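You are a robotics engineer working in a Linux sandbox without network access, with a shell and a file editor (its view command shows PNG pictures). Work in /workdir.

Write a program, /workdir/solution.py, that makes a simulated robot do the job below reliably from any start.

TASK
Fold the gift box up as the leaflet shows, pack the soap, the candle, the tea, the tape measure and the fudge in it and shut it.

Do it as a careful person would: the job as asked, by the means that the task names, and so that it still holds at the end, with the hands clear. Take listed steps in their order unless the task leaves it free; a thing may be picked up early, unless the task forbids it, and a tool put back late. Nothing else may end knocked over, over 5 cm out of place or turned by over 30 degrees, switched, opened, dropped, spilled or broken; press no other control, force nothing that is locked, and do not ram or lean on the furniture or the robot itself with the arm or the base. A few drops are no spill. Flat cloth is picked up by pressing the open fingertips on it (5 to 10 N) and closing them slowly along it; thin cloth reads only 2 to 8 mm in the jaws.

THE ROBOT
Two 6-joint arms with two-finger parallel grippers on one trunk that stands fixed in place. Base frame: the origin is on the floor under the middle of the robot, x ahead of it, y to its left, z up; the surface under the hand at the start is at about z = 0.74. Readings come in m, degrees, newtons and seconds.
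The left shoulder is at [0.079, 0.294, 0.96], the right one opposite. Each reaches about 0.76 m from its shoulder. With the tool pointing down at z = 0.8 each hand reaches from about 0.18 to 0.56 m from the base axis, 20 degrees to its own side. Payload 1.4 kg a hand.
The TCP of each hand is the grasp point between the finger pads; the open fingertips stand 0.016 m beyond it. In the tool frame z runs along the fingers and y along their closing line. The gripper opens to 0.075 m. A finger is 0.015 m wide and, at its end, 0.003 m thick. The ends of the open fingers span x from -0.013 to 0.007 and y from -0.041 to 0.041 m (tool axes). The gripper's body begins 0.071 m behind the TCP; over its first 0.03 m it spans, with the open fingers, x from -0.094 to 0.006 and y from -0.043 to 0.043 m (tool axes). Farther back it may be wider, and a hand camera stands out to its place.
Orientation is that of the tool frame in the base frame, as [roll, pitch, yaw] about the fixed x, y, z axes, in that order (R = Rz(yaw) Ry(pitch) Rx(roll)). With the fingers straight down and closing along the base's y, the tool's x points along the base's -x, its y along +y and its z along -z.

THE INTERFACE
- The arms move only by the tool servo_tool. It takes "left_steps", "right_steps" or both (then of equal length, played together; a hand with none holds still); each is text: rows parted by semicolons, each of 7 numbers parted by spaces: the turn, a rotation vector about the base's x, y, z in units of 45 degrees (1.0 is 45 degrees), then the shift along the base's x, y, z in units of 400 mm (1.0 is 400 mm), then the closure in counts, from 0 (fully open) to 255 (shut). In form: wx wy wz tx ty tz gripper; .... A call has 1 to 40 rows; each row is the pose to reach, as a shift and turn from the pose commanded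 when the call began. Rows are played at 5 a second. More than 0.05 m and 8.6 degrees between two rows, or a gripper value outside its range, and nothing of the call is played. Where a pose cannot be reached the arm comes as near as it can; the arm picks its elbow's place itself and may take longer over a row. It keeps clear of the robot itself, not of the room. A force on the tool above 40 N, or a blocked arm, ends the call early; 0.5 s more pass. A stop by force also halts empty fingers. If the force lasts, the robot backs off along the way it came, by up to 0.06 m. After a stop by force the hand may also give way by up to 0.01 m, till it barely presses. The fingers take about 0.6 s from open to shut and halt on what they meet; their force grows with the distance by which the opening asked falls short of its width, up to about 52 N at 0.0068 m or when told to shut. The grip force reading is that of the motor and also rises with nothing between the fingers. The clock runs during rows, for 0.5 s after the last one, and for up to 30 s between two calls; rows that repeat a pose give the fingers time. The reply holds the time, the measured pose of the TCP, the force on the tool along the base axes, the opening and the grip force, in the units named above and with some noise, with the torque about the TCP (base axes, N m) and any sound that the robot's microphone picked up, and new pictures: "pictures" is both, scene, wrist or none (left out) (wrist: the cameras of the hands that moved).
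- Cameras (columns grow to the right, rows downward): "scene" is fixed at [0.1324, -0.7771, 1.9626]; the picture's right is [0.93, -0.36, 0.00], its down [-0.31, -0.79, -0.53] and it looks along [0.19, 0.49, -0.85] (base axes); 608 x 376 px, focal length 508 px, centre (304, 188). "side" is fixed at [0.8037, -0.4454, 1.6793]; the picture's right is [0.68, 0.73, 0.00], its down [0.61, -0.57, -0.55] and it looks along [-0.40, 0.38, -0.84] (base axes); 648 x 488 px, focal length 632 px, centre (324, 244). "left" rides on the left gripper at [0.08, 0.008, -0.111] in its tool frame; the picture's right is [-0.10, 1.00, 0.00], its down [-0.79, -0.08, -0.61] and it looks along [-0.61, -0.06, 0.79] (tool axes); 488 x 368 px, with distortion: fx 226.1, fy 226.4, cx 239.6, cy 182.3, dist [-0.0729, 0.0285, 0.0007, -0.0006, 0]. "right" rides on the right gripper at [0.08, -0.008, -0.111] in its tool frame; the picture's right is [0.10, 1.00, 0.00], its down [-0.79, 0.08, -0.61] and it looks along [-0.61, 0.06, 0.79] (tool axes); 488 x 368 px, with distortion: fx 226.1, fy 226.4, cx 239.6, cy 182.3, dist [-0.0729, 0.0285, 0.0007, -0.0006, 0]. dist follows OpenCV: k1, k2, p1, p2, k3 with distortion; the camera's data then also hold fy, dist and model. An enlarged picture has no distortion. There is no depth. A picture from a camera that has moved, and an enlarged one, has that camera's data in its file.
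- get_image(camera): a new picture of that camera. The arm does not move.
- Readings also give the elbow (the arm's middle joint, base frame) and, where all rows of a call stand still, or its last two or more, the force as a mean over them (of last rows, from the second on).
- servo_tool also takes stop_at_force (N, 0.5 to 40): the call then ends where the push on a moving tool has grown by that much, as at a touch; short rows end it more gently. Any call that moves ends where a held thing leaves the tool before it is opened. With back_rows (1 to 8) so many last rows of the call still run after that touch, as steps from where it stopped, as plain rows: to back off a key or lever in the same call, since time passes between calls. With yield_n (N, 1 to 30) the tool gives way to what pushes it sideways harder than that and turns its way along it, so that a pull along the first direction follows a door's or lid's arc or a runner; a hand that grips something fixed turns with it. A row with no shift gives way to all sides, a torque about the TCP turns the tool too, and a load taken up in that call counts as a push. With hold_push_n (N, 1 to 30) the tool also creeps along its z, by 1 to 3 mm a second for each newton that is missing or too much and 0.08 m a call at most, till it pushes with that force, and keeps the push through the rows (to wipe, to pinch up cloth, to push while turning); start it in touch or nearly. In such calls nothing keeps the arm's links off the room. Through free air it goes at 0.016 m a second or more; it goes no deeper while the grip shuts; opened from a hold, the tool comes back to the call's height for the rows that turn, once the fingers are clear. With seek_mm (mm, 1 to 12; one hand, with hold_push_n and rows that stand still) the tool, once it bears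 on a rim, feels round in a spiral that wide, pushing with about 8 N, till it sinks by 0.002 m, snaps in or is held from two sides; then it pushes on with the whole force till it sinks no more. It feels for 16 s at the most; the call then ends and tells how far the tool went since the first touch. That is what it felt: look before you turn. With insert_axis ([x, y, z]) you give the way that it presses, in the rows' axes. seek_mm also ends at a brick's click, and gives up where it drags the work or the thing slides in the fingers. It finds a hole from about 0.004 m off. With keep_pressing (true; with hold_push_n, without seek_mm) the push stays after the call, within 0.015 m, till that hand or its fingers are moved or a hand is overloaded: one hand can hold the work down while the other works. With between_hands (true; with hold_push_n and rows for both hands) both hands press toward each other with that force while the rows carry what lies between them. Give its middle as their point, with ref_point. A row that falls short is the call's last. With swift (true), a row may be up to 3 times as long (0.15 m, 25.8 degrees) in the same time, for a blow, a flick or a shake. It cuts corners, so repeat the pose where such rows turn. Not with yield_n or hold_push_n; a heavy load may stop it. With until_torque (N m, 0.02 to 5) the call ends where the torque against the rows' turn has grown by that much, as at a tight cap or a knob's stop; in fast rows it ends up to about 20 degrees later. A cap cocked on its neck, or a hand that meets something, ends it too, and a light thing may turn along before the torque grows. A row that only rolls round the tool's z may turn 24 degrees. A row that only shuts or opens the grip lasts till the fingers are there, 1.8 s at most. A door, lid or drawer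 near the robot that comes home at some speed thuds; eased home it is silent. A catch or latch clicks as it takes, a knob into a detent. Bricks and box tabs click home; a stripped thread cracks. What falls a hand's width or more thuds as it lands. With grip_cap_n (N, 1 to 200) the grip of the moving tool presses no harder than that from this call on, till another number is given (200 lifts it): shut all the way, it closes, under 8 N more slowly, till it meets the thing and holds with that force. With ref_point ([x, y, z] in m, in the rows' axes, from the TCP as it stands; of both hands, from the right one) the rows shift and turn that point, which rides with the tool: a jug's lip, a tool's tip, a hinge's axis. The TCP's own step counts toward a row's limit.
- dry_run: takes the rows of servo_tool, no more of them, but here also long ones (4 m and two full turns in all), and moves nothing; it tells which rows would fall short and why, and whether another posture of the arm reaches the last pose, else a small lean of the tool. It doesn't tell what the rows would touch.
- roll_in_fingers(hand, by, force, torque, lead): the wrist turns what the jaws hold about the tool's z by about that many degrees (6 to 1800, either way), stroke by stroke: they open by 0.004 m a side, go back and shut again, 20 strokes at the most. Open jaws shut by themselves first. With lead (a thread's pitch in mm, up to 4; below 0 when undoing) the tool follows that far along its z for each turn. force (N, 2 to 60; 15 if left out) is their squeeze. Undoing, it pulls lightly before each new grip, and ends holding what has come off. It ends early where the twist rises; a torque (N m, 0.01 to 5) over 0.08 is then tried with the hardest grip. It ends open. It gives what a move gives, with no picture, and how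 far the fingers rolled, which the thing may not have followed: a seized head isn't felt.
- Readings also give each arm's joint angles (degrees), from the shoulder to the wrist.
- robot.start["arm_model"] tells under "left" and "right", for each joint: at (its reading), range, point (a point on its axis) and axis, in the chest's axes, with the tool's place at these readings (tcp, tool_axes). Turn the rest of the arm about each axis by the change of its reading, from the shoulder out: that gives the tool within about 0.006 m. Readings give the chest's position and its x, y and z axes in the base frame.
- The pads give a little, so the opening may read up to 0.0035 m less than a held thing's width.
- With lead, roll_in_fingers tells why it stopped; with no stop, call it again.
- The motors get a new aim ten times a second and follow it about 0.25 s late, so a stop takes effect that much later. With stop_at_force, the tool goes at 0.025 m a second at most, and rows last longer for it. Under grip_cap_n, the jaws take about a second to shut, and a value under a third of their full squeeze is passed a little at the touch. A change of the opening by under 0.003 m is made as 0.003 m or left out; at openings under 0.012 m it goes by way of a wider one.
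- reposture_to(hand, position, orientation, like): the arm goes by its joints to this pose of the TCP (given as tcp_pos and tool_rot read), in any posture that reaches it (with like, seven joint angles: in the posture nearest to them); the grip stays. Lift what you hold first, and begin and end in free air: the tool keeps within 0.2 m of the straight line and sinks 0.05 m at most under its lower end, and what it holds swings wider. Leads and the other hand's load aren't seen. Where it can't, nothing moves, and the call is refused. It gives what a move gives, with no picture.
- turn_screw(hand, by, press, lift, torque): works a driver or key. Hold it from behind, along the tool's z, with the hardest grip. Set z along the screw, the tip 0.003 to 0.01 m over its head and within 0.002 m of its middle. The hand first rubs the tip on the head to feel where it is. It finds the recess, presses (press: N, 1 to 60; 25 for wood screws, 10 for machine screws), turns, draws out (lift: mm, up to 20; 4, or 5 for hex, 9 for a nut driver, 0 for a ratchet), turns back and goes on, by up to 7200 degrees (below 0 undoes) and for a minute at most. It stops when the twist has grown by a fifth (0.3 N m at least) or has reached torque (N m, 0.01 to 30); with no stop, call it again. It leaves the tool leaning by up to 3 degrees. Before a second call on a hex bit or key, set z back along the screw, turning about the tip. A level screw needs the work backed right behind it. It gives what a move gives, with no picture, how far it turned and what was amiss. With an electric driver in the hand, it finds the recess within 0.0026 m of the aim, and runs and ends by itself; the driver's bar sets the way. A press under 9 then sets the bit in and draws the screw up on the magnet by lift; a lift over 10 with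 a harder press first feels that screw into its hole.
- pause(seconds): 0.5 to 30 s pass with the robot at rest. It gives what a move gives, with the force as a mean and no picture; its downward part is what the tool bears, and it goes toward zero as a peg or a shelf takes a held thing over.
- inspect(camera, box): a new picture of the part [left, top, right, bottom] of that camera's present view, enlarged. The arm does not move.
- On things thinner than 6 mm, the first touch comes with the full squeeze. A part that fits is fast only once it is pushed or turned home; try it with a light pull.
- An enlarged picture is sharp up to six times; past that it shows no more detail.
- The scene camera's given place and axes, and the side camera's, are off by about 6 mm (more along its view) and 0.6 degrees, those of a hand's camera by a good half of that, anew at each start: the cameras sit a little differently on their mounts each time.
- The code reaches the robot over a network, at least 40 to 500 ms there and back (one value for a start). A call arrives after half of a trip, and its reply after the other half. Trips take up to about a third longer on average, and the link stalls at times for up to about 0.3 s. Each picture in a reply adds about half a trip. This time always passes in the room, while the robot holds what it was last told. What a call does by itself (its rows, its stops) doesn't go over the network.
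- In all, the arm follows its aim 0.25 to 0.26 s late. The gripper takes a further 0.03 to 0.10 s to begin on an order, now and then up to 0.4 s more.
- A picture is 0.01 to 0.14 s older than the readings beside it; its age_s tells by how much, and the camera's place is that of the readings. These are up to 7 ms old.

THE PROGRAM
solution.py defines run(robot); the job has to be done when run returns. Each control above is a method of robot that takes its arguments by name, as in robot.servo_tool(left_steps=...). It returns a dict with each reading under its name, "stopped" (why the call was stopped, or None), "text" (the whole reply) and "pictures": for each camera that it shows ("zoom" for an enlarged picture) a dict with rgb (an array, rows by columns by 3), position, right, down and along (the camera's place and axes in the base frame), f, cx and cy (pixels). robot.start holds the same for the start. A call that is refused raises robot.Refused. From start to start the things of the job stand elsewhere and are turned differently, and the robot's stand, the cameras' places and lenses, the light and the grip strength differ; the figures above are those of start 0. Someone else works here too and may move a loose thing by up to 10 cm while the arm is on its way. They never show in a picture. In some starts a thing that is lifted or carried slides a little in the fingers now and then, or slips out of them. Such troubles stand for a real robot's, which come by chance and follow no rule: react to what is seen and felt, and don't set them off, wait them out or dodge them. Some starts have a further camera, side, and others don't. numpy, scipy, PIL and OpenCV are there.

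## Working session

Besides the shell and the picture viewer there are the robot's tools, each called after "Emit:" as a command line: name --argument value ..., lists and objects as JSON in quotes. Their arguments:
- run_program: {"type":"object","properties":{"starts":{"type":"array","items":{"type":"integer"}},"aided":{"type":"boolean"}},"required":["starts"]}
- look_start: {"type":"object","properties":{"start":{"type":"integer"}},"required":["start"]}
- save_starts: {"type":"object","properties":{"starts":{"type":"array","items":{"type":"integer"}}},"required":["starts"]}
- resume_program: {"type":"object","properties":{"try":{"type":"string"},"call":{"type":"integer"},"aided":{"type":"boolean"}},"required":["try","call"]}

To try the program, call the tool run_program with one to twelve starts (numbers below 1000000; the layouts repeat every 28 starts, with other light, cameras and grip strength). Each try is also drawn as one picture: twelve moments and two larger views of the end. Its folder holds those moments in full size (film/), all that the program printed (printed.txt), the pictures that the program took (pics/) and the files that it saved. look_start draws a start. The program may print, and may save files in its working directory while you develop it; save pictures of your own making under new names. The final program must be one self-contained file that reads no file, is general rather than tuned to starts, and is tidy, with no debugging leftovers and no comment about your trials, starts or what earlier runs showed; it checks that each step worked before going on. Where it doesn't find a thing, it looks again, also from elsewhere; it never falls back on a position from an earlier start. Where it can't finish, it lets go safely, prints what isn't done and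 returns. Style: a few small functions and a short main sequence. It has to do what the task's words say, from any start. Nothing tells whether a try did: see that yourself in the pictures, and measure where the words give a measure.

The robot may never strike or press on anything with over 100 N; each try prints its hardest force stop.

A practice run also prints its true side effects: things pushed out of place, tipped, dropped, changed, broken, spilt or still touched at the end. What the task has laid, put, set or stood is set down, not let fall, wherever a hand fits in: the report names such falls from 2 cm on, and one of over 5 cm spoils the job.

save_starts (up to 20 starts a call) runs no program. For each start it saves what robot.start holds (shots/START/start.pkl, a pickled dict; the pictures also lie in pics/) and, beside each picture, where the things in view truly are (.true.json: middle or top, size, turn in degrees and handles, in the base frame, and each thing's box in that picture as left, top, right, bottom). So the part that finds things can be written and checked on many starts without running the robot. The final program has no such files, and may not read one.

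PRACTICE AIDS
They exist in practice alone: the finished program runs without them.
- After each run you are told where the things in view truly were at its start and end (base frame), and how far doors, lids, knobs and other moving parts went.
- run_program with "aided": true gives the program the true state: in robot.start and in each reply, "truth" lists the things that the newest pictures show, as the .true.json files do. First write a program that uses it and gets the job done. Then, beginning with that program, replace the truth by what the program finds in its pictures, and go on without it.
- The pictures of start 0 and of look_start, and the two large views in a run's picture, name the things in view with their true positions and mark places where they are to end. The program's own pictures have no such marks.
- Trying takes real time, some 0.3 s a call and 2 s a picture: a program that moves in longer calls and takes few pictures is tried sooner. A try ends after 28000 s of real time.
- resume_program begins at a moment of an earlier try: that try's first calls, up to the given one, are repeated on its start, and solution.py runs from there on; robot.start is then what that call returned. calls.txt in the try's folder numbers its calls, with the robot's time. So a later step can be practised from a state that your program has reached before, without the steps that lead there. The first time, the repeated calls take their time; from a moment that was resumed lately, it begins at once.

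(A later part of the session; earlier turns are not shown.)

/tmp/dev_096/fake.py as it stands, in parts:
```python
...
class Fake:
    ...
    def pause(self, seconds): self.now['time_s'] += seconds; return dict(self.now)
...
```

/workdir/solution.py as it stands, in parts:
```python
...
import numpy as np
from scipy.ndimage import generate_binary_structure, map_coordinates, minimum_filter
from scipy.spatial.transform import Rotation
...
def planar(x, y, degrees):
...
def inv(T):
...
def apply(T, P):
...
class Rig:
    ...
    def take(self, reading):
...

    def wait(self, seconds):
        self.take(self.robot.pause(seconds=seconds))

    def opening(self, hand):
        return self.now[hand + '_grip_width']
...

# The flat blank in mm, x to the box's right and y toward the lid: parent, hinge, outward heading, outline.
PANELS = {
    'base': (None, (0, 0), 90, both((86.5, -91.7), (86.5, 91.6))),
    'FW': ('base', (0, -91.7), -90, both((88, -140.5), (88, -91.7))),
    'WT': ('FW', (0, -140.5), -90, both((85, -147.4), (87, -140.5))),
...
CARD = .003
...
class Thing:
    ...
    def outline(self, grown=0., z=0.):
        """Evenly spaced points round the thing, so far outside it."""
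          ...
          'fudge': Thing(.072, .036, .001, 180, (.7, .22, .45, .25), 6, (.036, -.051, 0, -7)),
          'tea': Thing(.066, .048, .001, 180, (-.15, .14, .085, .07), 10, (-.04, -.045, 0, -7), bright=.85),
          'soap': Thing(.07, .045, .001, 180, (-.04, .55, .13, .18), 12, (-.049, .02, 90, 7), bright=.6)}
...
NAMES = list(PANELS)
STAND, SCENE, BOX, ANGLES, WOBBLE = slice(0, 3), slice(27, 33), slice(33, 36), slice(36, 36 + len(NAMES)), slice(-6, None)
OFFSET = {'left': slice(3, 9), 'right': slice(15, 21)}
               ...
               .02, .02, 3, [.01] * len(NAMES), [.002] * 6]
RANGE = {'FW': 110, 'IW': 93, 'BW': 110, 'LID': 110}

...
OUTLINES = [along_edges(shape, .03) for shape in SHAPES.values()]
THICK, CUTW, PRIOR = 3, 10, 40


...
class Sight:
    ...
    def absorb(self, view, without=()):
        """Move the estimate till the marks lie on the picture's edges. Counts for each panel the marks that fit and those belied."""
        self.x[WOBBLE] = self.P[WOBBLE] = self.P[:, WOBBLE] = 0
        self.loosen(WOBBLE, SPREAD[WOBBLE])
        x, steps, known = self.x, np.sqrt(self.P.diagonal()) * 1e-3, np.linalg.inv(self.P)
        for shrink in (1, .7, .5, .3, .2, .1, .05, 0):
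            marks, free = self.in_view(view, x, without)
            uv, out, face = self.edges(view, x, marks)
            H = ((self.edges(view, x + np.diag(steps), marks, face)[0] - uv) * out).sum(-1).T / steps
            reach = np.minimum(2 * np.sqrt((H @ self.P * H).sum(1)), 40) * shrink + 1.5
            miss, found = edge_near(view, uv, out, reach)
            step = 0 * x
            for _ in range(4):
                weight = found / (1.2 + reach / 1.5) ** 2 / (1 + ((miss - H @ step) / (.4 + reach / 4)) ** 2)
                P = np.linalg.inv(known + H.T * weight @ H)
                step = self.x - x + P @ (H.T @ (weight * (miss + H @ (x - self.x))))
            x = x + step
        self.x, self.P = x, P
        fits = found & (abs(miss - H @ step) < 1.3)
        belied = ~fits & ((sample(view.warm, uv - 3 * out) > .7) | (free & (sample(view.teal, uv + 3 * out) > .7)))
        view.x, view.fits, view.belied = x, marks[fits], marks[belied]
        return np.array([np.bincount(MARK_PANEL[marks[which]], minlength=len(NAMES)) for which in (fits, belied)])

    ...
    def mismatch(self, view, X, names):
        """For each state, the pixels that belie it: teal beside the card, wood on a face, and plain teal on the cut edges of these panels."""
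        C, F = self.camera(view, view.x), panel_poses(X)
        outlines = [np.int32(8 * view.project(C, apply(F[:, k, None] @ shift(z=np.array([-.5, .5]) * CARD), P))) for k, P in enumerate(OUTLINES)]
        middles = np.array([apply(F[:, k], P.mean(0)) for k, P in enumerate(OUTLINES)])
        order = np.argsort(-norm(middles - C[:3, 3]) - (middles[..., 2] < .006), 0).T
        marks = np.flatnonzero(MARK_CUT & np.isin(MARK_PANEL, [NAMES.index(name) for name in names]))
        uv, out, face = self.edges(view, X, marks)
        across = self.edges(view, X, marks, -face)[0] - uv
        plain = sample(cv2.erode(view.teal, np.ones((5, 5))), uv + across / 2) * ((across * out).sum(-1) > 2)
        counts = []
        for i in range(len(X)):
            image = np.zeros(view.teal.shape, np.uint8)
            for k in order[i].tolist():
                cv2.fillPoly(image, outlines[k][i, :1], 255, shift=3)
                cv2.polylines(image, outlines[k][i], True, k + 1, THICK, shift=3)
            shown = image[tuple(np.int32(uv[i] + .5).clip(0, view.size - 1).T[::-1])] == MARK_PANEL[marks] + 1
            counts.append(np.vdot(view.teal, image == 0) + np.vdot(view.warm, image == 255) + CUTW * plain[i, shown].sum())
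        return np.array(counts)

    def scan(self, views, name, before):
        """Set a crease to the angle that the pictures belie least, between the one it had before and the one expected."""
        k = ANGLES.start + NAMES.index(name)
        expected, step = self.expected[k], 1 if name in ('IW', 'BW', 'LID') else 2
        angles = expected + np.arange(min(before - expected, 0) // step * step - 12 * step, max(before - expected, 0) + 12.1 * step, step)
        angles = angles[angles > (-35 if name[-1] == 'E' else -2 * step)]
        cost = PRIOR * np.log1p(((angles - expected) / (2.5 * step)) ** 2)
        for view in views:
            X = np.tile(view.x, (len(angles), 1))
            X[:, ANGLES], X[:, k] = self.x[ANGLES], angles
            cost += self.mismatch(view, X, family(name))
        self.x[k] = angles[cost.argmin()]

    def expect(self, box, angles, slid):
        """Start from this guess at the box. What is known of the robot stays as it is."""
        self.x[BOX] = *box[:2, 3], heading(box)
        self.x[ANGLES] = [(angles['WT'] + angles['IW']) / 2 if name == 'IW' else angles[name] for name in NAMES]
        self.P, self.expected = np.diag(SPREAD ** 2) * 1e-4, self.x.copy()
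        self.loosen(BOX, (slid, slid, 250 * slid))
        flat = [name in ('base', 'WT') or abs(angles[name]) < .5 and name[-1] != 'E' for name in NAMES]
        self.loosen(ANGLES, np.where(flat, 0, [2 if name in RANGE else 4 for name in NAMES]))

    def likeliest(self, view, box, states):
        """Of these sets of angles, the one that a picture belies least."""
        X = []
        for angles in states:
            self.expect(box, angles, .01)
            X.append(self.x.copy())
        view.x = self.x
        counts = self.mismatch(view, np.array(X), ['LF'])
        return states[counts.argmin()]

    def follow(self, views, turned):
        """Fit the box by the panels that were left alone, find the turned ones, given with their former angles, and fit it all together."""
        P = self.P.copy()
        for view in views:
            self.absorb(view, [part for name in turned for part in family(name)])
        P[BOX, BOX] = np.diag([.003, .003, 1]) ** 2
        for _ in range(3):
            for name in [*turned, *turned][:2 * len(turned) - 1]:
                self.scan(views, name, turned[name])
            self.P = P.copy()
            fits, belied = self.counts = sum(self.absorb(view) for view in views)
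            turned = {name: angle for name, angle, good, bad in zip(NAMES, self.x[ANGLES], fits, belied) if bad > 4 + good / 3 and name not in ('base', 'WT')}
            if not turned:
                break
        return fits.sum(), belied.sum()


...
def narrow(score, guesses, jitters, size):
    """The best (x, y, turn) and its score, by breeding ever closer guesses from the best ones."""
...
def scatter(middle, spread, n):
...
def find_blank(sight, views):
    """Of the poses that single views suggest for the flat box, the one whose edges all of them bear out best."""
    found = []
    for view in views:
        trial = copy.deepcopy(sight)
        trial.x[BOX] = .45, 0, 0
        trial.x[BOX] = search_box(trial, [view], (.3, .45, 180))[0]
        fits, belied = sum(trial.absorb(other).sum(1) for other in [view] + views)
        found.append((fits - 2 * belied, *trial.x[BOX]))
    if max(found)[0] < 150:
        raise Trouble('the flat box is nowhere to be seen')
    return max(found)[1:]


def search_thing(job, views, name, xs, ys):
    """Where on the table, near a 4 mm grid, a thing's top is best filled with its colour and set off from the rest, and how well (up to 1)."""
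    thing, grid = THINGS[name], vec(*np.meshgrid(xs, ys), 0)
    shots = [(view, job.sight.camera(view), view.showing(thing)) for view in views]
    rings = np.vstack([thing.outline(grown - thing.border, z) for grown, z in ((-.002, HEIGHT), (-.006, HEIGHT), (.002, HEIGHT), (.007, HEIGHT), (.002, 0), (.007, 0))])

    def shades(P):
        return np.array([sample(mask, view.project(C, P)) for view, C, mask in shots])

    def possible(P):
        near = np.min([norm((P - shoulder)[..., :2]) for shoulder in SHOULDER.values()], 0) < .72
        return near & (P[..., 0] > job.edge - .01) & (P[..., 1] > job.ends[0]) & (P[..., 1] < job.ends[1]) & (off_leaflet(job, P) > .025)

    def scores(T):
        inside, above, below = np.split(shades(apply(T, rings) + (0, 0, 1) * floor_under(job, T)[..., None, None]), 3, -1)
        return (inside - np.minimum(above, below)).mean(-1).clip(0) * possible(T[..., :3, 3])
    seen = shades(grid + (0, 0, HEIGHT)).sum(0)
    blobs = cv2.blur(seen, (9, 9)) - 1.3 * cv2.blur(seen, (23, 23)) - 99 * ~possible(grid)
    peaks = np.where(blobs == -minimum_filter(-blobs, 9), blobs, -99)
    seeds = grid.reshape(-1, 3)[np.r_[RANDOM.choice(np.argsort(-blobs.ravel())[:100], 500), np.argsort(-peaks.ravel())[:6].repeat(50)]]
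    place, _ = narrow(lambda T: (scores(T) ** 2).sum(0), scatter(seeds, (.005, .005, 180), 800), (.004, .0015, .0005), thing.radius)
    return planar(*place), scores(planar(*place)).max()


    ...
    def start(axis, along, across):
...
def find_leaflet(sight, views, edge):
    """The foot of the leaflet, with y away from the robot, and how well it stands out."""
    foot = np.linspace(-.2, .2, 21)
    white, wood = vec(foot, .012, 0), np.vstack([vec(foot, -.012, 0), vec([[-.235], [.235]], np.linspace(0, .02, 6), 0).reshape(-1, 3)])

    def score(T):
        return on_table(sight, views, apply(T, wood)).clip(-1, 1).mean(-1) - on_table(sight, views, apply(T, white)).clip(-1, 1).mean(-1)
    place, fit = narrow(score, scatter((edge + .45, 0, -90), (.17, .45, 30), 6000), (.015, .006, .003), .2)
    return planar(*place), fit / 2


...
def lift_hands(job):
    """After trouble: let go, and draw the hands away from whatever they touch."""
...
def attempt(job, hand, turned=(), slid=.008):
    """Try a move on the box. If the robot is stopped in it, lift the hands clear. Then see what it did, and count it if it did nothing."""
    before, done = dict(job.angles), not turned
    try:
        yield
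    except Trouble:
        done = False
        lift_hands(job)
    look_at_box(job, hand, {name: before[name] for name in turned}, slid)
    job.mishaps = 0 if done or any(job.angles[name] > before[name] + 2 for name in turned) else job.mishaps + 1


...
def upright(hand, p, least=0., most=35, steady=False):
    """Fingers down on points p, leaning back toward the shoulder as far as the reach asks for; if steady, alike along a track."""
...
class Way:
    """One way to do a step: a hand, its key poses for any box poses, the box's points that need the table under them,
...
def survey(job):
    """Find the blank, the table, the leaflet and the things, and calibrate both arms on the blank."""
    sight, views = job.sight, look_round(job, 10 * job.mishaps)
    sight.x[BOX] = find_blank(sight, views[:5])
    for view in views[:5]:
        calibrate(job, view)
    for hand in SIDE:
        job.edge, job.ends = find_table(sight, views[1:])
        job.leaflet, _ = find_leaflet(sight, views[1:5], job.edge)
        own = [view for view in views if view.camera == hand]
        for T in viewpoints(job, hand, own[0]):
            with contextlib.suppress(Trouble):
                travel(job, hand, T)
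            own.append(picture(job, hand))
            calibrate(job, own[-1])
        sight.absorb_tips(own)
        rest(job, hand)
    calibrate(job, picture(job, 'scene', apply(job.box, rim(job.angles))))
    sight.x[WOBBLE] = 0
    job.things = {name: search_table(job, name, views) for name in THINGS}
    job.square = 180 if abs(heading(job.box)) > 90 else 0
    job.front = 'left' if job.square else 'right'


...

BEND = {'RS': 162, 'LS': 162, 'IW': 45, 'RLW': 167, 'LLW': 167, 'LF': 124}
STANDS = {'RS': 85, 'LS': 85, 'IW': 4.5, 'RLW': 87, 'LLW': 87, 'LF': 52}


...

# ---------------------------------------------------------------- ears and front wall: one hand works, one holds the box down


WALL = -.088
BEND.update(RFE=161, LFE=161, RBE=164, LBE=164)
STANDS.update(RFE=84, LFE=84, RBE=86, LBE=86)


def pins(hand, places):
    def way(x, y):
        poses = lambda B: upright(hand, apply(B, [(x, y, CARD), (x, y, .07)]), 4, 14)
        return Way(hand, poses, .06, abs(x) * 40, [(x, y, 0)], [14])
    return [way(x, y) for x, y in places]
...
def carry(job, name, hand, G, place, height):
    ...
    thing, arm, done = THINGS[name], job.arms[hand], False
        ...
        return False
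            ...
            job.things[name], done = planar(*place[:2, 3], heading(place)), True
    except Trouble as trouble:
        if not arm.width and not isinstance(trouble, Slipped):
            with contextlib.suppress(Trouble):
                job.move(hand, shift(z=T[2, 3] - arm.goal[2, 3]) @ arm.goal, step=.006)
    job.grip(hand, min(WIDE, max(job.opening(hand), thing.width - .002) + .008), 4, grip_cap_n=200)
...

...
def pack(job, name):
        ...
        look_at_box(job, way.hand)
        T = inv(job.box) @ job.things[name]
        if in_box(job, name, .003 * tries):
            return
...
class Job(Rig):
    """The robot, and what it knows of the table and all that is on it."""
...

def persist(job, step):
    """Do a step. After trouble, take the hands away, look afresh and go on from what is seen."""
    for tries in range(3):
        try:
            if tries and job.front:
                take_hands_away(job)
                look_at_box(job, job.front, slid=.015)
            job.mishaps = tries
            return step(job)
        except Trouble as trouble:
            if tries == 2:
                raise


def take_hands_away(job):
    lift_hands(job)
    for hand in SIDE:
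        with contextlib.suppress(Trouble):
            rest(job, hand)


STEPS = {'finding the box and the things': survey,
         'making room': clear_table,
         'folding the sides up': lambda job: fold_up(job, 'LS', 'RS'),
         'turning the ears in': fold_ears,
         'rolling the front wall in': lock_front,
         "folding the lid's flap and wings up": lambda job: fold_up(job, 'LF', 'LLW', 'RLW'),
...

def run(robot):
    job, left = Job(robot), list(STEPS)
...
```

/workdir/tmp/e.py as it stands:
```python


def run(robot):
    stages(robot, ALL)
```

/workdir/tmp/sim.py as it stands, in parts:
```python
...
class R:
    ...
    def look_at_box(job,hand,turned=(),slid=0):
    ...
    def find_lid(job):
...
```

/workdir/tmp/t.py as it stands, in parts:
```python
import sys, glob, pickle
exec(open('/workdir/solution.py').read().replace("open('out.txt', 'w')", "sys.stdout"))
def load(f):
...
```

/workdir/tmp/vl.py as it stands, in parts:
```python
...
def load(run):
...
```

```bash
cd /workdir && cp solution.py /tmp/final_raw.py && cat > tmp/tidy.py <<'EOF'
s = open('/tmp/final_raw.py').read()
def sub(a, b, n=1):
    global s
    assert s.count(a) == n, (a, s.count(a))
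    s = s.replace(a, b)
s = '''"""Fold the gift box, pack the five things in it and shut it.

The arms are calibrated on the flat blank. Before each fold the box is slid to where the hands can do it,
and after it a model of the box is fitted to new pictures, to see how far the panel has stayed up.
The main sequence is at the end of the file. Lengths are in metres and forces in newtons.
"""
''' + s
sub('generate_binary_structure, map_coordinates, minimum_filter', 'generate_binary_structure, minimum_filter')
sub('''    def wait(self, seconds):
        self.take(self.robot.pause(seconds=seconds))

''', '')
sub('''# The flat blank in mm, x to the box's right and y toward the lid: parent, hinge, outward heading, outline.
''', '''# The flat blank in mm, x to the box's right and y toward the lid: parent, hinge, outward heading, outline.
# FW front wall, WT its top, IW inner wall, BW back wall, LF lid's flap; RS right side, RFE and RBE its front and back ears,
# RLW the lid's right wing. The left ones are their mirror images.
''')
sub("STAND, SCENE, BOX, ANGLES, WOBBLE = slice(0, 3), slice(27, 33),", "# The state: the stand's height and tilt, each arm's joint offsets and camera mount, the scene camera, the box, its creases, one picture's own error.\nSCENE, BOX, ANGLES, WOBBLE = slice(27, 33),")
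sub("RANGE = {'FW': 110, 'IW': 93, 'BW': 110, 'LID': 110}", "BROAD = ('FW', 'IW', 'BW', 'LID')")
sub("name in RANGE", "name in BROAD")
sub("THICK, CUTW, PRIOR = 3, 10, 40\n", "")
sub("k + 1, THICK, shift=3", "k + 1, thickness=3, shift=3")
sub("CUTW * plain", "10 * plain")
sub("cost = PRIOR * np.log1p", "cost = 40 * np.log1p")
sub("        view.x, view.fits, view.belied = x, marks[fits], marks[belied]\n", "        view.x = x\n")
sub('''        counts = self.mismatch(view, np.array(X), ['LF'])
        return states[counts.argmin()]''', '''        return states[self.mismatch(view, np.array(X), ['LF']).argmin()]''')
sub("fits, belied = self.counts = sum(", "fits, belied = sum(")
sub('''"""The foot of the leaflet, with y away from the robot, and how well it stands out."""''', '''"""The foot of the leaflet, with y away from the robot."""''')
sub('''    place, fit = narrow(score, scatter((edge + .45''', '''    place, _ = narrow(score, scatter((edge + .45''')
sub("    return planar(*place), fit / 2\n", "    return planar(*place)\n")
sub("job.leaflet, _ = find_leaflet(", "job.leaflet = find_leaflet(")
sub("        T = inv(job.box) @ job.things[name]\n        if in_box", "        if in_box")
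sub('''BEND = {'RS': 162, 'LS': 162, 'IW': 45, 'RLW': 167, 'LLW': 167, 'LF': 124}
STANDS = {'RS': 85, 'LS': 85, 'IW': 4.5, 'RLW': 87, 'LLW': 87, 'LF': 52}
''', '''# Card springs back: how far (degrees) each panel is bent over, and how far it has to stay up after that.
BEND = {'RS': 162, 'LS': 162, 'IW': 45, 'RLW': 167, 'LLW': 167, 'LF': 124, 'RFE': 161, 'LFE': 161, 'RBE': 164, 'LBE': 164}
STANDS = {'RS': 85, 'LS': 85, 'IW': 4.5, 'RLW': 87, 'LLW': 87, 'LF': 52, 'RFE': 84, 'LFE': 84, 'RBE': 86, 'LBE': 86}
''')
sub('''box down


WALL = -.088
BEND.update(RFE=161, LFE=161, RBE=164, LBE=164)
STANDS.update(RFE=84, LFE=84, RBE=86, LBE=86)
''', '''box down

WALL = -.088
''')
sub('''    def way(x, y):
        poses = lambda B: upright(hand, apply(B, [(x, y, CARD), (x, y, .07)]), 4, 14)
        return Way(hand, poses, .06,''', '''    """The ways to hold the box down with open fingertips at these places on it."""
    def way(x, y):
        return Way(hand, lambda B: upright(hand, apply(B, [(x, y, CARD), (x, y, .07)]), 4, 14), .06,''')
sub("(-.04, -.045, 0, -7)", "(-.039, -.045, 0, -7)")
sub('''    except Trouble:
        done = False
        lift_hands(job)''', '''    except Trouble as trouble:
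        print('Letting go of the box: %s.' % trouble)
        done = False
        lift_hands(job)''')
sub('''    except Trouble as trouble:
        if not arm.width and''', '''    except Trouble as trouble:
        print('Letting go of the %s: %s.' % (name, trouble))
        if not arm.width and''')
sub('''        except Trouble as trouble:
            lift_hands(job)
        find_lid(job)''', '''        except Trouble as trouble:
            print('Letting go of the lid: %s.' % trouble)
            lift_hands(job)
        find_lid(job)''')
a, b = s.index('def persist(job, step):'), s.index('def take_hands_away(job):')
s = s[:a] + s[b:]
s = s[:s.index('def run(robot):')] + '''def persist(job, step):
    """True if the step gets done. After trouble, the hands go away, and it goes on from what a fresh look shows."""
    for tries in range(3):
        try:
            if tries and job.front:
                take_hands_away(job)
                look_at_box(job, job.front, slid=.015)
            job.mishaps = tries
            STEPS[step](job)
            return True
        except (Trouble, job.robot.Refused, ValueError, IndexError) as trouble:
            print('Trouble in %s: %s.' % (step, trouble))
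    return False


def run(robot):
    job, left = Job(robot), list(STEPS)
    while left and persist(job, left[0]):
        print('At %.0f s, done with %s.' % (job.now['time_s'], left.pop(0)))
    if left and job.front:
        take_hands_away(job)
    print('Not done: %s.' % ', '.join(left) if left else 'The box is folded, packed and shut.')
'''
open('/workdir/solution.py', 'w').write(s)
EOF
python3 tmp/tidy.py && python3 tmp/lint.py solution.py && python3 -c "
import runpy; m = runpy.run_path('solution.py'); print(len(m))"; cat tmp/sim.py | cut -c1-220; ls runs | tail -14; ls runs/096_start107 | head -30
```

```text
unused globals {'_', 'run'}
unused attrs set()
dups []
job attrs read but never set {'top', 'low', 'REACH', 'stroke', '__dict__', 'flip'}
240
"""Ideal-world planner test: python3 tmp/sim.py RUN [FROM] ; uses cp_survey of that run"""
exec(open('/workdir/tmp/vl.py').read())
import os; os.makedirs('/tmp/fk',exist_ok=True)
class R:
    class Refused(Exception): pass
    def __init__(s): s.start=pickle.load(open('/workdir/shots/2/start.pkl','rb')); s.now=dict(s.start); s.t=0; s.calls=0; s.w=.06
    def servo_tool(s,**k):
        s.calls+=1; r=dict(s.now,text='',stopped=None)
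        for h in SIDE:
            if h+'_steps' in k:
                T0=G.arms[h].sent; rows=np.array([x.split() for x in k[h+'_steps'].split(';')],float)
                for i,x in enumerate(rows):
                    T=pose(T0[:3,3]+.4*x[3:6],Rotation.from_rotvec(x[:3]*np.pi/4).as_matrix()@T0[:3,:3]); q=ik(h,T)
                    if leeway(q)<-1: print('  !! leeway',h,round(leeway(q),1),np.degrees(q).round()); break
                q=np.degrees(G.arms[h].solve(G.arms[h].goal)); sd=SIDE[h]
                r[h+'_joint angles']=[-sd*q[0],q[1],0,q[2]+90,q[3]+90,sd*q[4]+90,sd*q[5]]
                r[h+'_grip_width']=max(s.w if k.get('grip_cap_n',99)<19 else .008,.075*(1-rows[-1,6]/255))
        gap=between_arms(G,{h:G.arms[h].solve(G.arms[h].goal) for h in SIDE})
        if gap<.015: print('  ?? arm gap %.0f'%(gap*1000), sys._getframe(3).f_code.co_name, sys._getframe(4).f_code.co_name)
        r['time_s']+=.2*len(rows)+.8; s.now=r; return r
rng=np.random.default_rng(1)
def sim(run,frm='survey',upto=8,quiet=False):
    global G, find_lid, fixed_view, checkpoint, look_at_box, look_for, grip_as_seen, note, reach_for
    r=R(); G=g=Job(r); restore(g,base64.b64encode(open(glob.glob('/workdir/runs/%s*/cp_%s.pkl'%(run,frm))[0],'rb').read()))
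    for h,a in g.arms.items():
        q=np.degrees(a.q); sd=SIDE[h]; r.now[h+'_joint angles']=[-sd*q[0],q[1],0,q[2]+90,q[3]+90,sd*q[4]+90,sd*q[5]]
    if 1:
        V=load(run); g.sight.x[WOBBLE]=0; g.things={n:search_table(g,n,[mkview(d) for d in V[:7]]) for n in THINGS}
    def look_at_box(job,hand,turned=(),slid=0):
        r.w=.06
        k=1 if slid>.01 else .35
        job.box=job.box@shift(y=.06)@planar(*(rng.normal(size=3)*(.007*k,.007*k,3*k*k)))@shift(y=-.06)
        if job.angles['FW']>80: job.angles.update(WT=90,IW=90,FW=90); job.clicks=1
    def look_for(job,name,hand): r.w=THINGS[name].width; return True
    note=fixed_view=checkpoint=lambda *a,**k:0
    def find_lid(job):
        for h in SIDE: rest(job,h)
        r.lid=getattr(r,'lid',0)+1
        job.angles.update(SPRUNG if r.lid==1 else dict(BW=88,LID=90))
    names=[n for n,_ in ALL]
    for n,f in ALL[names.index(frm)+1:upto]:
        t0=time.time()
        try: f(g)
        except Trouble as e: print('TROUBLE',n,e); return g
        print('== %s %.0fs cpu %.0f'%(n,r.now['time_s'],time.time()-t0))
    return g
if __name__=='__main__': sim(*sys.argv[1:3])
095_start94
095_start97
096_start107
096_start108
096_start109
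096_start110
096_start111
096_start117
096_start119
096_start120
096_start121
096_start124
096_start126
096_start127
calls.txt
cp_127.pkl
cp_139.pkl
cp_147.pkl
cp_158.pkl
cp_169.pkl
cp_180.pkl
cp_191.pkl
cp_202.pkl
cp_215.pkl
cp_226.pkl
cp_237.pkl
cp_248.pkl
cp_254.pkl
cp_265.pkl
cp_276.pkl
cp_287.pkl
cp_298.pkl
cp_312.pkl
cp_323.pkl
cp_337.pkl
cp_352.pkl
cp_366.pkl
cp_373.pkl
cp_388.pkl
cp_402.pkl
cp_409.pkl
cp_422.pkl
cp_429.pkl
cp_442.pkl
```

```bash
cd /workdir && cat tmp/vl.py | cut -c1-260; head -5 runs/096_start107/calls.txt; tail -3 runs/096_start107/calls.txt; ls runs/096_start107 | grep -v cp_; ls runs/096_start107/pics | head -5;  ls runs/096_start107/pics | wc -l; df -h /workdir | tail -1
```

```text
import sys, pickle, time, glob
_src = ''.join(open('/workdir/' + p).read() for p in open('/workdir/parts.txt').read().split() if p != 'tmp/e.py').replace("open('out.txt', 'w')", "sys.stdout")
exec(compile(_src, 'solution', 'exec'))
def load(run):
    out=[]
    with open(glob.glob('/workdir/runs/%s*/views.pkl'%run)[0],'rb') as f:
        while True:
            try: d=pickle.load(f)
            except EOFError: return out
            out.append(d)
def mkview(d): return View(d['camera'],dict(d['shot'],rgb=cv2.imdecode(d['png'],1)),d['gains'],d['q'])
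def mksight(d):
    S=Sight.__new__(Sight); S.x,S.P,S.mounts=d['x'].copy(),d['P'].copy(),d['mounts']; return S
def draw(sight, view, x=None, k=2, size=(780,588)):
    x=view.x if x is None else x
    im=cv2.resize(np.clip(255*(view.rgb*(1.2,1,.73)/220).clip(0,1)**.8,0,255).astype(np.uint8),None,fx=k,fy=k,interpolation=cv2.INTER_CUBIC)
    m,_=sight.in_view(view,x); uv=sight.edges(view,x,m)[0]
    fits,bad=getattr(view,'fits',()),getattr(view,'belied',())
    for i,p in zip(m,uv): cv2.circle(im,tuple(int(round(v)) for v in ((p+.5)*k-.5)*8),12,(0,255,0) if i in fits else (255,0,0) if i in bad else (255,255,0),-1,cv2.LINE_AA,3)
    return cv2.resize(im,size,interpolation=cv2.INTER_AREA)
def sheet(ims,n=2,name='m'):
    ims=ims+[0*ims[0]]*(-len(ims)%n); cv2.imwrite('/workdir/tmp/%s.png'%name,np.vstack([np.hstack(ims[i:i+n]) for i in range(0,len(ims),n)])[...,::-1])
1 3.3 s servo_tool
2 3.4 s get_image
3 3.5 s get_image
4 5.6 s servo_tool
5 5.6 s get_image
863 2043.2 s inspect
864 2043.3 s get_image
865 2043.4 s inspect
calls.txt
film
film.png
out.txt
pics
printed.txt
sheet.png
solution.py
views.pkl
000_left.json
000_left.png
000_right.json
000_right.png
000_scene.json
372
/dev/vda        252G  9.5G   72G  12% /
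```

```bash
cd /workdir && sed "s#^_src = .*#_src = (open('/workdir/solution.py').read() + open('/workdir/dev/dbg.py').read()).replace(\"open('out.txt', 'w')\", 'sys.stdout')#" tmp/vl.py > tmp/vlf.py && sed 's#tmp/vl.py#tmp/vlf.py#' tmp/sim.py > tmp/simf.py && cat > tmp/visf.py <<'EOF'
exec(open('/workdir/tmp/vlf.py').read())
import runpy
M = runpy.run_path('/workdir/solution.py')
V = load('096_start107')
class R:
    class Refused(Exception): pass
    def __init__(s):
        s.start = pickle.load(open('/workdir/shots/2/start.pkl','rb')); s.k = 0; s.now = dict(s.start, text='', stopped=None)
    def servo_tool(s, **k): return s.now
    def shot(s, name):
        d = V[s.k]; s.k += 1
        return dict(s.now, pictures={name: dict(d['shot'], rgb=cv2.imdecode(d['png'], 1))})
    def get_image(s, camera): return s.shot(camera)
    def inspect(s, camera, box): return s.shot('zoom')
r = R(); job = M['Job'](r); job.sight.mounts = V[0]['mounts']
t0 = time.time()
print(M['persist'](job, 'finding the box and the things'), time.time() - t0, r.k, job.box[:2, 3], V[r.k]['box'][:2, 3], {n: T[:2, 3] for n, T in job.things.items()})
d = V[-1]; job.sight.x, job.sight.P, job.box, job.angles = d['x'].copy(), d['P'].copy(), d['box'], dict(d['angles'])
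print([v['camera'] for v in V[-4:]])
r.k = len(V) - 3; V += V[-2:] * 9
M['find_lid'](job); print(job.angles, job.seen)
EOF
(OMP_NUM_THREADS=1 timeout 100 python3 tmp/simf.py 096_start108 > /tmp/simf.txt 2>&1 &) ; OMP_NUM_THREADS=1 timeout 100 python3 tmp/visf.py 2>&1 | tail -12 | cut -c1-600; sleep 20; tail -15 /tmp/simf.txt
```

```text
True 7.5953168869018555 20 [0.5089 0.0611] [0.5074 0.0608] {'tape measure': array([ 0.3356, -0.2163]), 'candle': array([0.3617, 0.3488]), 'fudge': array([ 0.4532, -0.4308]), 'tea': array([0.6474, 0.3433]), 'soap': array([0.538 , 0.3608])}
['scene', 'scene', 'left', 'scene']
{'base': 0.0, 'FW': 89.42287800940898, 'WT': 89.87923075677638, 'IW': 89.87923075677638, 'BW': 85.41873595117147, 'LID': 92.63673350476382, 'LF': 91.0, 'RS': 87.89834379820898, 'RFE': 88.43421775374358, 'RBE': 97.08344766778502, 'RLW': 89.38572161564349, 'LS': 91.26424711717593, 'LFE': 90.94910306992688, 'LBE': 90.99771763302645, 'LLW': 105.1914319085535} True
```

```bash
sleep 15; tail -15 /tmp/simf.txt; pgrep -af simf; cd /workdir; python3 -c "
print(sorted(n for n in range(140,200) if n%28 in (0,1,2,3,4,6,10,11,13,16,17,18,19,20,21,22)))"
```

```text
== clear 136s cpu 15
== sides 566s cpu 9
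== ears 750s cpu 3
== front 872s cpu 1
== wings 1334s cpu 16
== pack 1491s cpu 1
== shut 1718s cpu 3
[140, 141, 142, 143, 144, 146, 150, 151, 153, 156, 157, 158, 159, 160, 161, 162, 168, 169, 170, 171, 172, 174, 178, 179, 181, 184, 185, 186, 187, 188, 189, 190, 196, 197, 198, 199]
```

Emit:
run_program --starts '[140,141,142,143,144,146,150,151,153,156,157,158]' --aided false

```text
start 140: the program ran to its end; ended at 1965 s after 844 calls; force stops 3, the hardest at 40 N; side effects: none; picture: runs/097_start140/film.png
truly, at the start (base frame, m): gift box middle [0.37, 0.001, 0.741], turned -175.0 degrees; soap middle [0.335, 0.28, 0.75], turned -122.0 degrees; gift box inside top [0.371, -0.001, 0.743], turned -175.0 degrees; candle middle [0.581, 0.314, 0.75], turned -38.0 degrees; tea middle [0.545, 0.156, 0.75], turned 18.0 degrees; tape measure middle [0.319, -0.452, 0.749], turned 124.0 degrees; fudge middle [0.575, -0.197, 0.75], turned -90.0 degrees; gift box lid flap middle [0.401, -0.332, 0.741], turned to 0.0 degrees (shut 90.0, open 0.0); gift box right lid wing middle [0.291, -0.238, 0.741], turned to 0.0 degrees (shut 90.0, open 0.0); gift box lid middle [0.391, -0.226, 0.741], turned to 0.0 degrees (shut 90.0, open 0.0); gift box inner wall middle [0.355, 0.172, 0.741], turned to 0.0 degrees (shut 90.0, open 0.0); gift box left lid wing middle [0.492, -0.22, 0.741], turned to 0.0 degrees (shut 90.0, open 0.0); gift box wall top middle [0.357, 0.144, 0.741], turned to -0.0 degrees (shut 90.0, open 0.0); gift box right front ear middle [0.249, 0.108, 0.741], turned to -0.0 degrees (shut 90.0, open 0.0); gift box front wall middle [0.36, 0.116, 0.741], turned to -0.0 degrees (shut 90.0, open 0.0)
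truly, at the end (base frame, m): gift box middle [0.387, -0.02, 0.741], turned 173.0 degrees; soap middle [0.437, -0.05, 0.753], turned 83.0 degrees; gift box inside top [0.387, -0.021, 0.743], turned 173.0 degrees; candle middle [0.374, -0.073, 0.753], turned 48.0 degrees; tea middle [0.432, 0.017, 0.753], turned -7.0 degrees; tape measure middle [0.342, -0.021, 0.752], turned -98.0 degrees; fudge middle [0.36, 0.028, 0.753], turned 172.0 degrees
truly, parts that move: gift box lid flap turns from 90 (shut) to 0 (open) degrees: 0 at the start, 0 to 126.9 on the way, 86.8 at the end; gift box right lid wing turns from 90 (shut) to 0 (open) degrees: 0 at the start, 0 to 169.2 on the way, 95.2 at the end; gift box lid turns from 90 (shut) to 0 (open) degrees: 0 at the start, -1.7 to 93.2 on the way, 93.2 at the end; gift box inner wall turns from 90 (shut) to 0 (open) degrees: 0 at the start, -0.3 to 110.4 on the way, 99.3 at the end; gift box left lid wing turns from 90 (shut) to 0 (open) degrees: 0 at the start, 0 to 168 on the way, 90.8 at the end; gift box wall top turns from 90 (shut) to 0 (open) degrees: -0 at the start, -0.3 to 97.2 on the way, 79.8 at the end; gift box right front ear turns from 90 (shut) to 0 (open) degrees: -0 at the start, -28.1 to 160.5 on the way, 89.6 at the end; gift box front wall turns from 90 (shut) to 0 (open) degrees: -0 at the start, -0.8 to 91.6 on the way, 89.5 at the end
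At 76 s, done with finding the box and the things.
At 256 s, done with making room.
Letting go of the box: stopped in row 6 (left hand): the force on the tool passed its limit at 40 N (the readings are from after the stop); the commanded pose is now the measured one.
Letting go of the box: stopped in row 6 (left hand): the force on the tool passed its limit at 40 N (the readings are from after the stop); the commanded pose is now the measured one.
Letting go of the box: stopped in row 6 (left hand): the force on the tool passed its limit at 40 N (the readings are from after the stop); the commanded pose is now the measured one.
At 867 s, done with folding the sides up.
At 1074 s, done with turning the ears in.
At 1174 s, done with rolling the front wall in.
At 1688 s, done with folding the lid's flap and wings up.
At 1835 s, done with packing.
At 1965 s, done with shutting the lid.
The box is folded, packed and shut.

start 141: the program ran to its end; ended at 1890 s after 800 calls; force stops 0; side effects: none; picture: runs/097_start141/film.png
truly, at the start (base frame, m): gift box middle [0.38, 0.093, 0.741], turned 156.0 degrees; soap middle [0.312, 0.461, 0.75], turned 132.0 degrees; gift box inside top [0.379, 0.092, 0.743], turned 156.0 degrees; candle middle [0.427, 0.374, 0.75], turned 95.0 degrees; tea middle [0.545, 0.331, 0.75], turned 177.0 degrees; tape measure middle [0.326, -0.393, 0.749], turned -90.0 degrees; fudge middle [0.54, -0.351, 0.75], turned 144.0 degrees; gift box right front ear middle [0.326, 0.245, 0.741], turned to -0.0 degrees (shut 90.0, open 0.0); gift box right side middle [0.278, 0.138, 0.741], turned to 0.0 degrees (shut 90.0, open 0.0); gift box front wall middle [0.427, 0.199, 0.741], turned to -0.0 degrees (shut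 90.0, open 0.0); gift box wall top middle [0.439, 0.225, 0.741], turned to -0.0 degrees (shut 90.0, open 0.0); gift box inner wall middle [0.45, 0.25, 0.741], turned to 0.0 degrees (shut 90.0, open 0.0); gift box right back ear middle [0.232, 0.032, 0.741], turned to 0.0 degrees (shut 90.0, open 0.0); gift box left front ear middle [0.529, 0.155, 0.741], turned to -0.0 degrees (shut 90.0, open 0.0); gift box lid flap middle [0.245, -0.212, 0.741], turned to 0.0 degrees (shut 90.0, open 0.0); gift box back wall middle [0.333, -0.013, 0.741], turned to -0.0 degrees (shut 90.0, open 0.0)
truly, at the end (base frame, m): gift box middle [0.416, 0.018, 0.741], turned 178.0 degrees; soap middle [0.463, -0.002, 0.753], turned 88.0 degrees; gift box inside top [0.416, 0.016, 0.743], turned 178.0 degrees; candle middle [0.409, -0.033, 0.753], turned 112.0 degrees; tea middle [0.458, 0.062, 0.753], turned 179.0 degrees; tape measure middle [0.37, 0.015, 0.752], turned -93.0 degrees
truly, parts that move: gift box right front ear turns from 90 (shut) to 0 (open) degrees: -0 at the start, -34.9 to 160.4 on the way, 89.6 at the end; gift box right side turns from 90 (shut) to 0 (open) degrees: 0 at the start, 0 to 150.5 on the way, 89.6 at the end; gift box front wall turns from 90 (shut) to 0 (open) degrees: -0 at the start, -0.6 to 90.6 on the way, 89.5 at the end; gift box wall top turns from 90 (shut) to 0 (open) degrees: -0 at the start, -0.5 to 97.5 on the way, 81 at the end; gift box inner wall turns from 90 (shut) to 0 (open) degrees: 0 at the start, -0.2 to 110.2 on the way, 98 at the end; gift box right back ear turns from 90 (shut) to 0 (open) degrees: 0 at the start, -35.4 to 163.4 on the way, 89.4 at the end; gift box left front ear turns from 90 (shut) to 0 (open) degrees: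 -0 at the start, -27.9 to 161 on the way, 89.6 at the end; gift box lid flap turns from 90 (shut) to 0 (open) degrees: 0 at the start, 0 to 127.7 on the way, 85.1 at the end
At 72 s, done with finding the box and the things.
At 232 s, done with making room.
At 707 s, done with folding the sides up.
At 920 s, done with turning the ears in.
At 1021 s, done with rolling the front wall in.
Letting go of the box: the finger missed the edge.
Letting go of the box: the finger missed the edge.
Letting go of the box: the finger missed the edge.
At 1596 s, done with folding the lid's flap and wings up.
At 1754 s, done with packing.
At 1890 s, done with shutting the lid.
The box is folded, packed and shut.

start 142: the program ran to its end; ended at 1880 s after 798 calls; force stops 0; side effects: none; picture: runs/097_start142/film.png
truly, at the start (base frame, m): gift box middle [0.548, 0.108, 0.741], turned 154.0 degrees; soap middle [0.561, 0.434, 0.75], turned -79.0 degrees; gift box inside top [0.547, 0.107, 0.743], turned 154.0 degrees; candle middle [0.529, 0.333, 0.75], turned -179.0 degrees; tea middle [0.461, 0.45, 0.75], turned 66.0 degrees; tape measure middle [0.502, -0.271, 0.749], turned -123.0 degrees; fudge middle [0.723, -0.326, 0.75], turned 108.0 degrees; gift box right lid wing middle [0.356, -0.055, 0.741], turned to 0.0 degrees (shut 90.0, open 0.0); gift box right back ear middle [0.398, 0.053, 0.741], turned to 0.0 degrees (shut 90.0, open 0.0); gift box lid middle [0.448, -0.096, 0.741], turned to 0.0 degrees (shut 90.0, open 0.0); gift box lid flap middle [0.402, -0.192, 0.741], turned to 0.0 degrees (shut 90.0, open 0.0); gift box back wall middle [0.497, 0.004, 0.741], turned to -0.0 degrees (shut 90.0, open 0.0); gift box right side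 middle [0.448, 0.157, 0.741], turned to 0.0 degrees (shut 90.0, open 0.0); gift box left lid wing middle [0.538, -0.143, 0.741], turned to 0.0 degrees (shut 90.0, open 0.0); gift box left back ear middle [0.597, -0.045, 0.741], turned to 0.0 degrees (shut 90.0, open 0.0); gift box right front ear middle [0.5, 0.262, 0.741], turned to -0.0 degrees (shut 90.0, open 0.0)
truly, at the end (base frame, m): gift box middle [0.462, 0.038, 0.741], turned -180.0 degrees; soap middle [0.513, 0.018, 0.753], turned 91.0 degrees; gift box inside top [0.462, 0.037, 0.743], turned -180.0 degrees; candle middle [0.454, -0.009, 0.753], turned -99.0 degrees; tea middle [0.501, 0.084, 0.753], turned 0.0 degrees; tape measure middle [0.42, 0.035, 0.752], turned -88.0 degrees; fudge middle [0.428, 0.092, 0.753], turned 178.0 degrees
truly, parts that move: gift box right lid wing turns from 90 (shut) to 0 (open) degrees: 0 at the start, 0 to 168.7 on the way, 91.2 at the end; gift box right back ear turns from 90 (shut) to 0 (open) degrees: 0 at the start, -45 to 163.4 on the way, 89.4 at the end; gift box lid turns from 90 (shut) to 0 (open) degrees: 0 at the start, -1 to 94.7 on the way, 94.6 at the end; gift box lid flap turns from 90 (shut) to 0 (open) degrees: 0 at the start, 0 to 127.2 on the way, 85.1 at the end; gift box back wall turns from 90 (shut) to 0 (open) degrees: -0 at the start, -3.2 to 90.5 on the way, 87.6 at the end; gift box right side turns from 90 (shut) to 0 (open) degrees: 0 at the start, 0 to 153.2 on the way, 89.6 at the end; gift box left lid wing turns from 90 (shut) to 0 (open) degrees: 0 at the start, 0 to 166.7 on the way, 90.3 at the end; gift box left back ear turns from 90 (shut) to 0 (open) degrees: 0 at the start, -27.1 to 164.1 on the way, 89.5 at the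 end
At 73 s, done with finding the box and the things.
At 225 s, done with making room.
At 682 s, done with folding the sides up.
At 924 s, done with turning the ears in.
At 1020 s, done with rolling the front wall in.
At 1569 s, done with folding the lid's flap and wings up.
At 1747 s, done with packing.
At 1880 s, done with shutting the lid.
The box is folded, packed and shut.

start 143: the program ran to its end; ended at 1693 s after 727 calls; force stops 0; side effects: none; picture: runs/097_start143/film.png
truly, at the start (base frame, m): gift box middle [0.401, 0.141, 0.741], turned -175.0 degrees; soap middle [0.341, 0.383, 0.75], turned 49.0 degrees; gift box inside top [0.402, 0.14, 0.743], turned -175.0 degrees; candle middle [0.473, 0.549, 0.75], turned -160.0 degrees; tea middle [0.447, 0.423, 0.75], turned 102.0 degrees; tape measure middle [0.409, -0.384, 0.749], turned 166.0 degrees; fudge middle [0.347, -0.302, 0.75], turned 177.0 degrees; gift box right front ear middle [0.281, 0.25, 0.741], turned to -0.0 degrees (shut 90.0, open 0.0); gift box front wall middle [0.392, 0.257, 0.741], turned to -0.0 degrees (shut 90.0, open 0.0); gift box wall top middle [0.39, 0.285, 0.741], turned to -0.0 degrees (shut 90.0, open 0.0); gift box inner wall middle [0.388, 0.313, 0.741], turned to 0.0 degrees (shut 90.0, open 0.0); gift box right side middle [0.291, 0.133, 0.741], turned to 0.0 degrees (shut 90.0, open 0.0); gift box left front ear middle [0.503, 0.267, 0.741], turned to -0.0 degrees (shut 90.0, open 0.0); gift box left side middle [0.512, 0.15, 0.741], turned to 0.0 degrees (shut 90.0, open 0.0); gift box right back ear middle [0.3, 0.017, 0.741], turned to 0.0 degrees (shut 90.0, open 0.0); gift box lid flap middle [0.428, -0.191, 0.741],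 turned to 0.0 degrees (shut 90.0, open 0.0)
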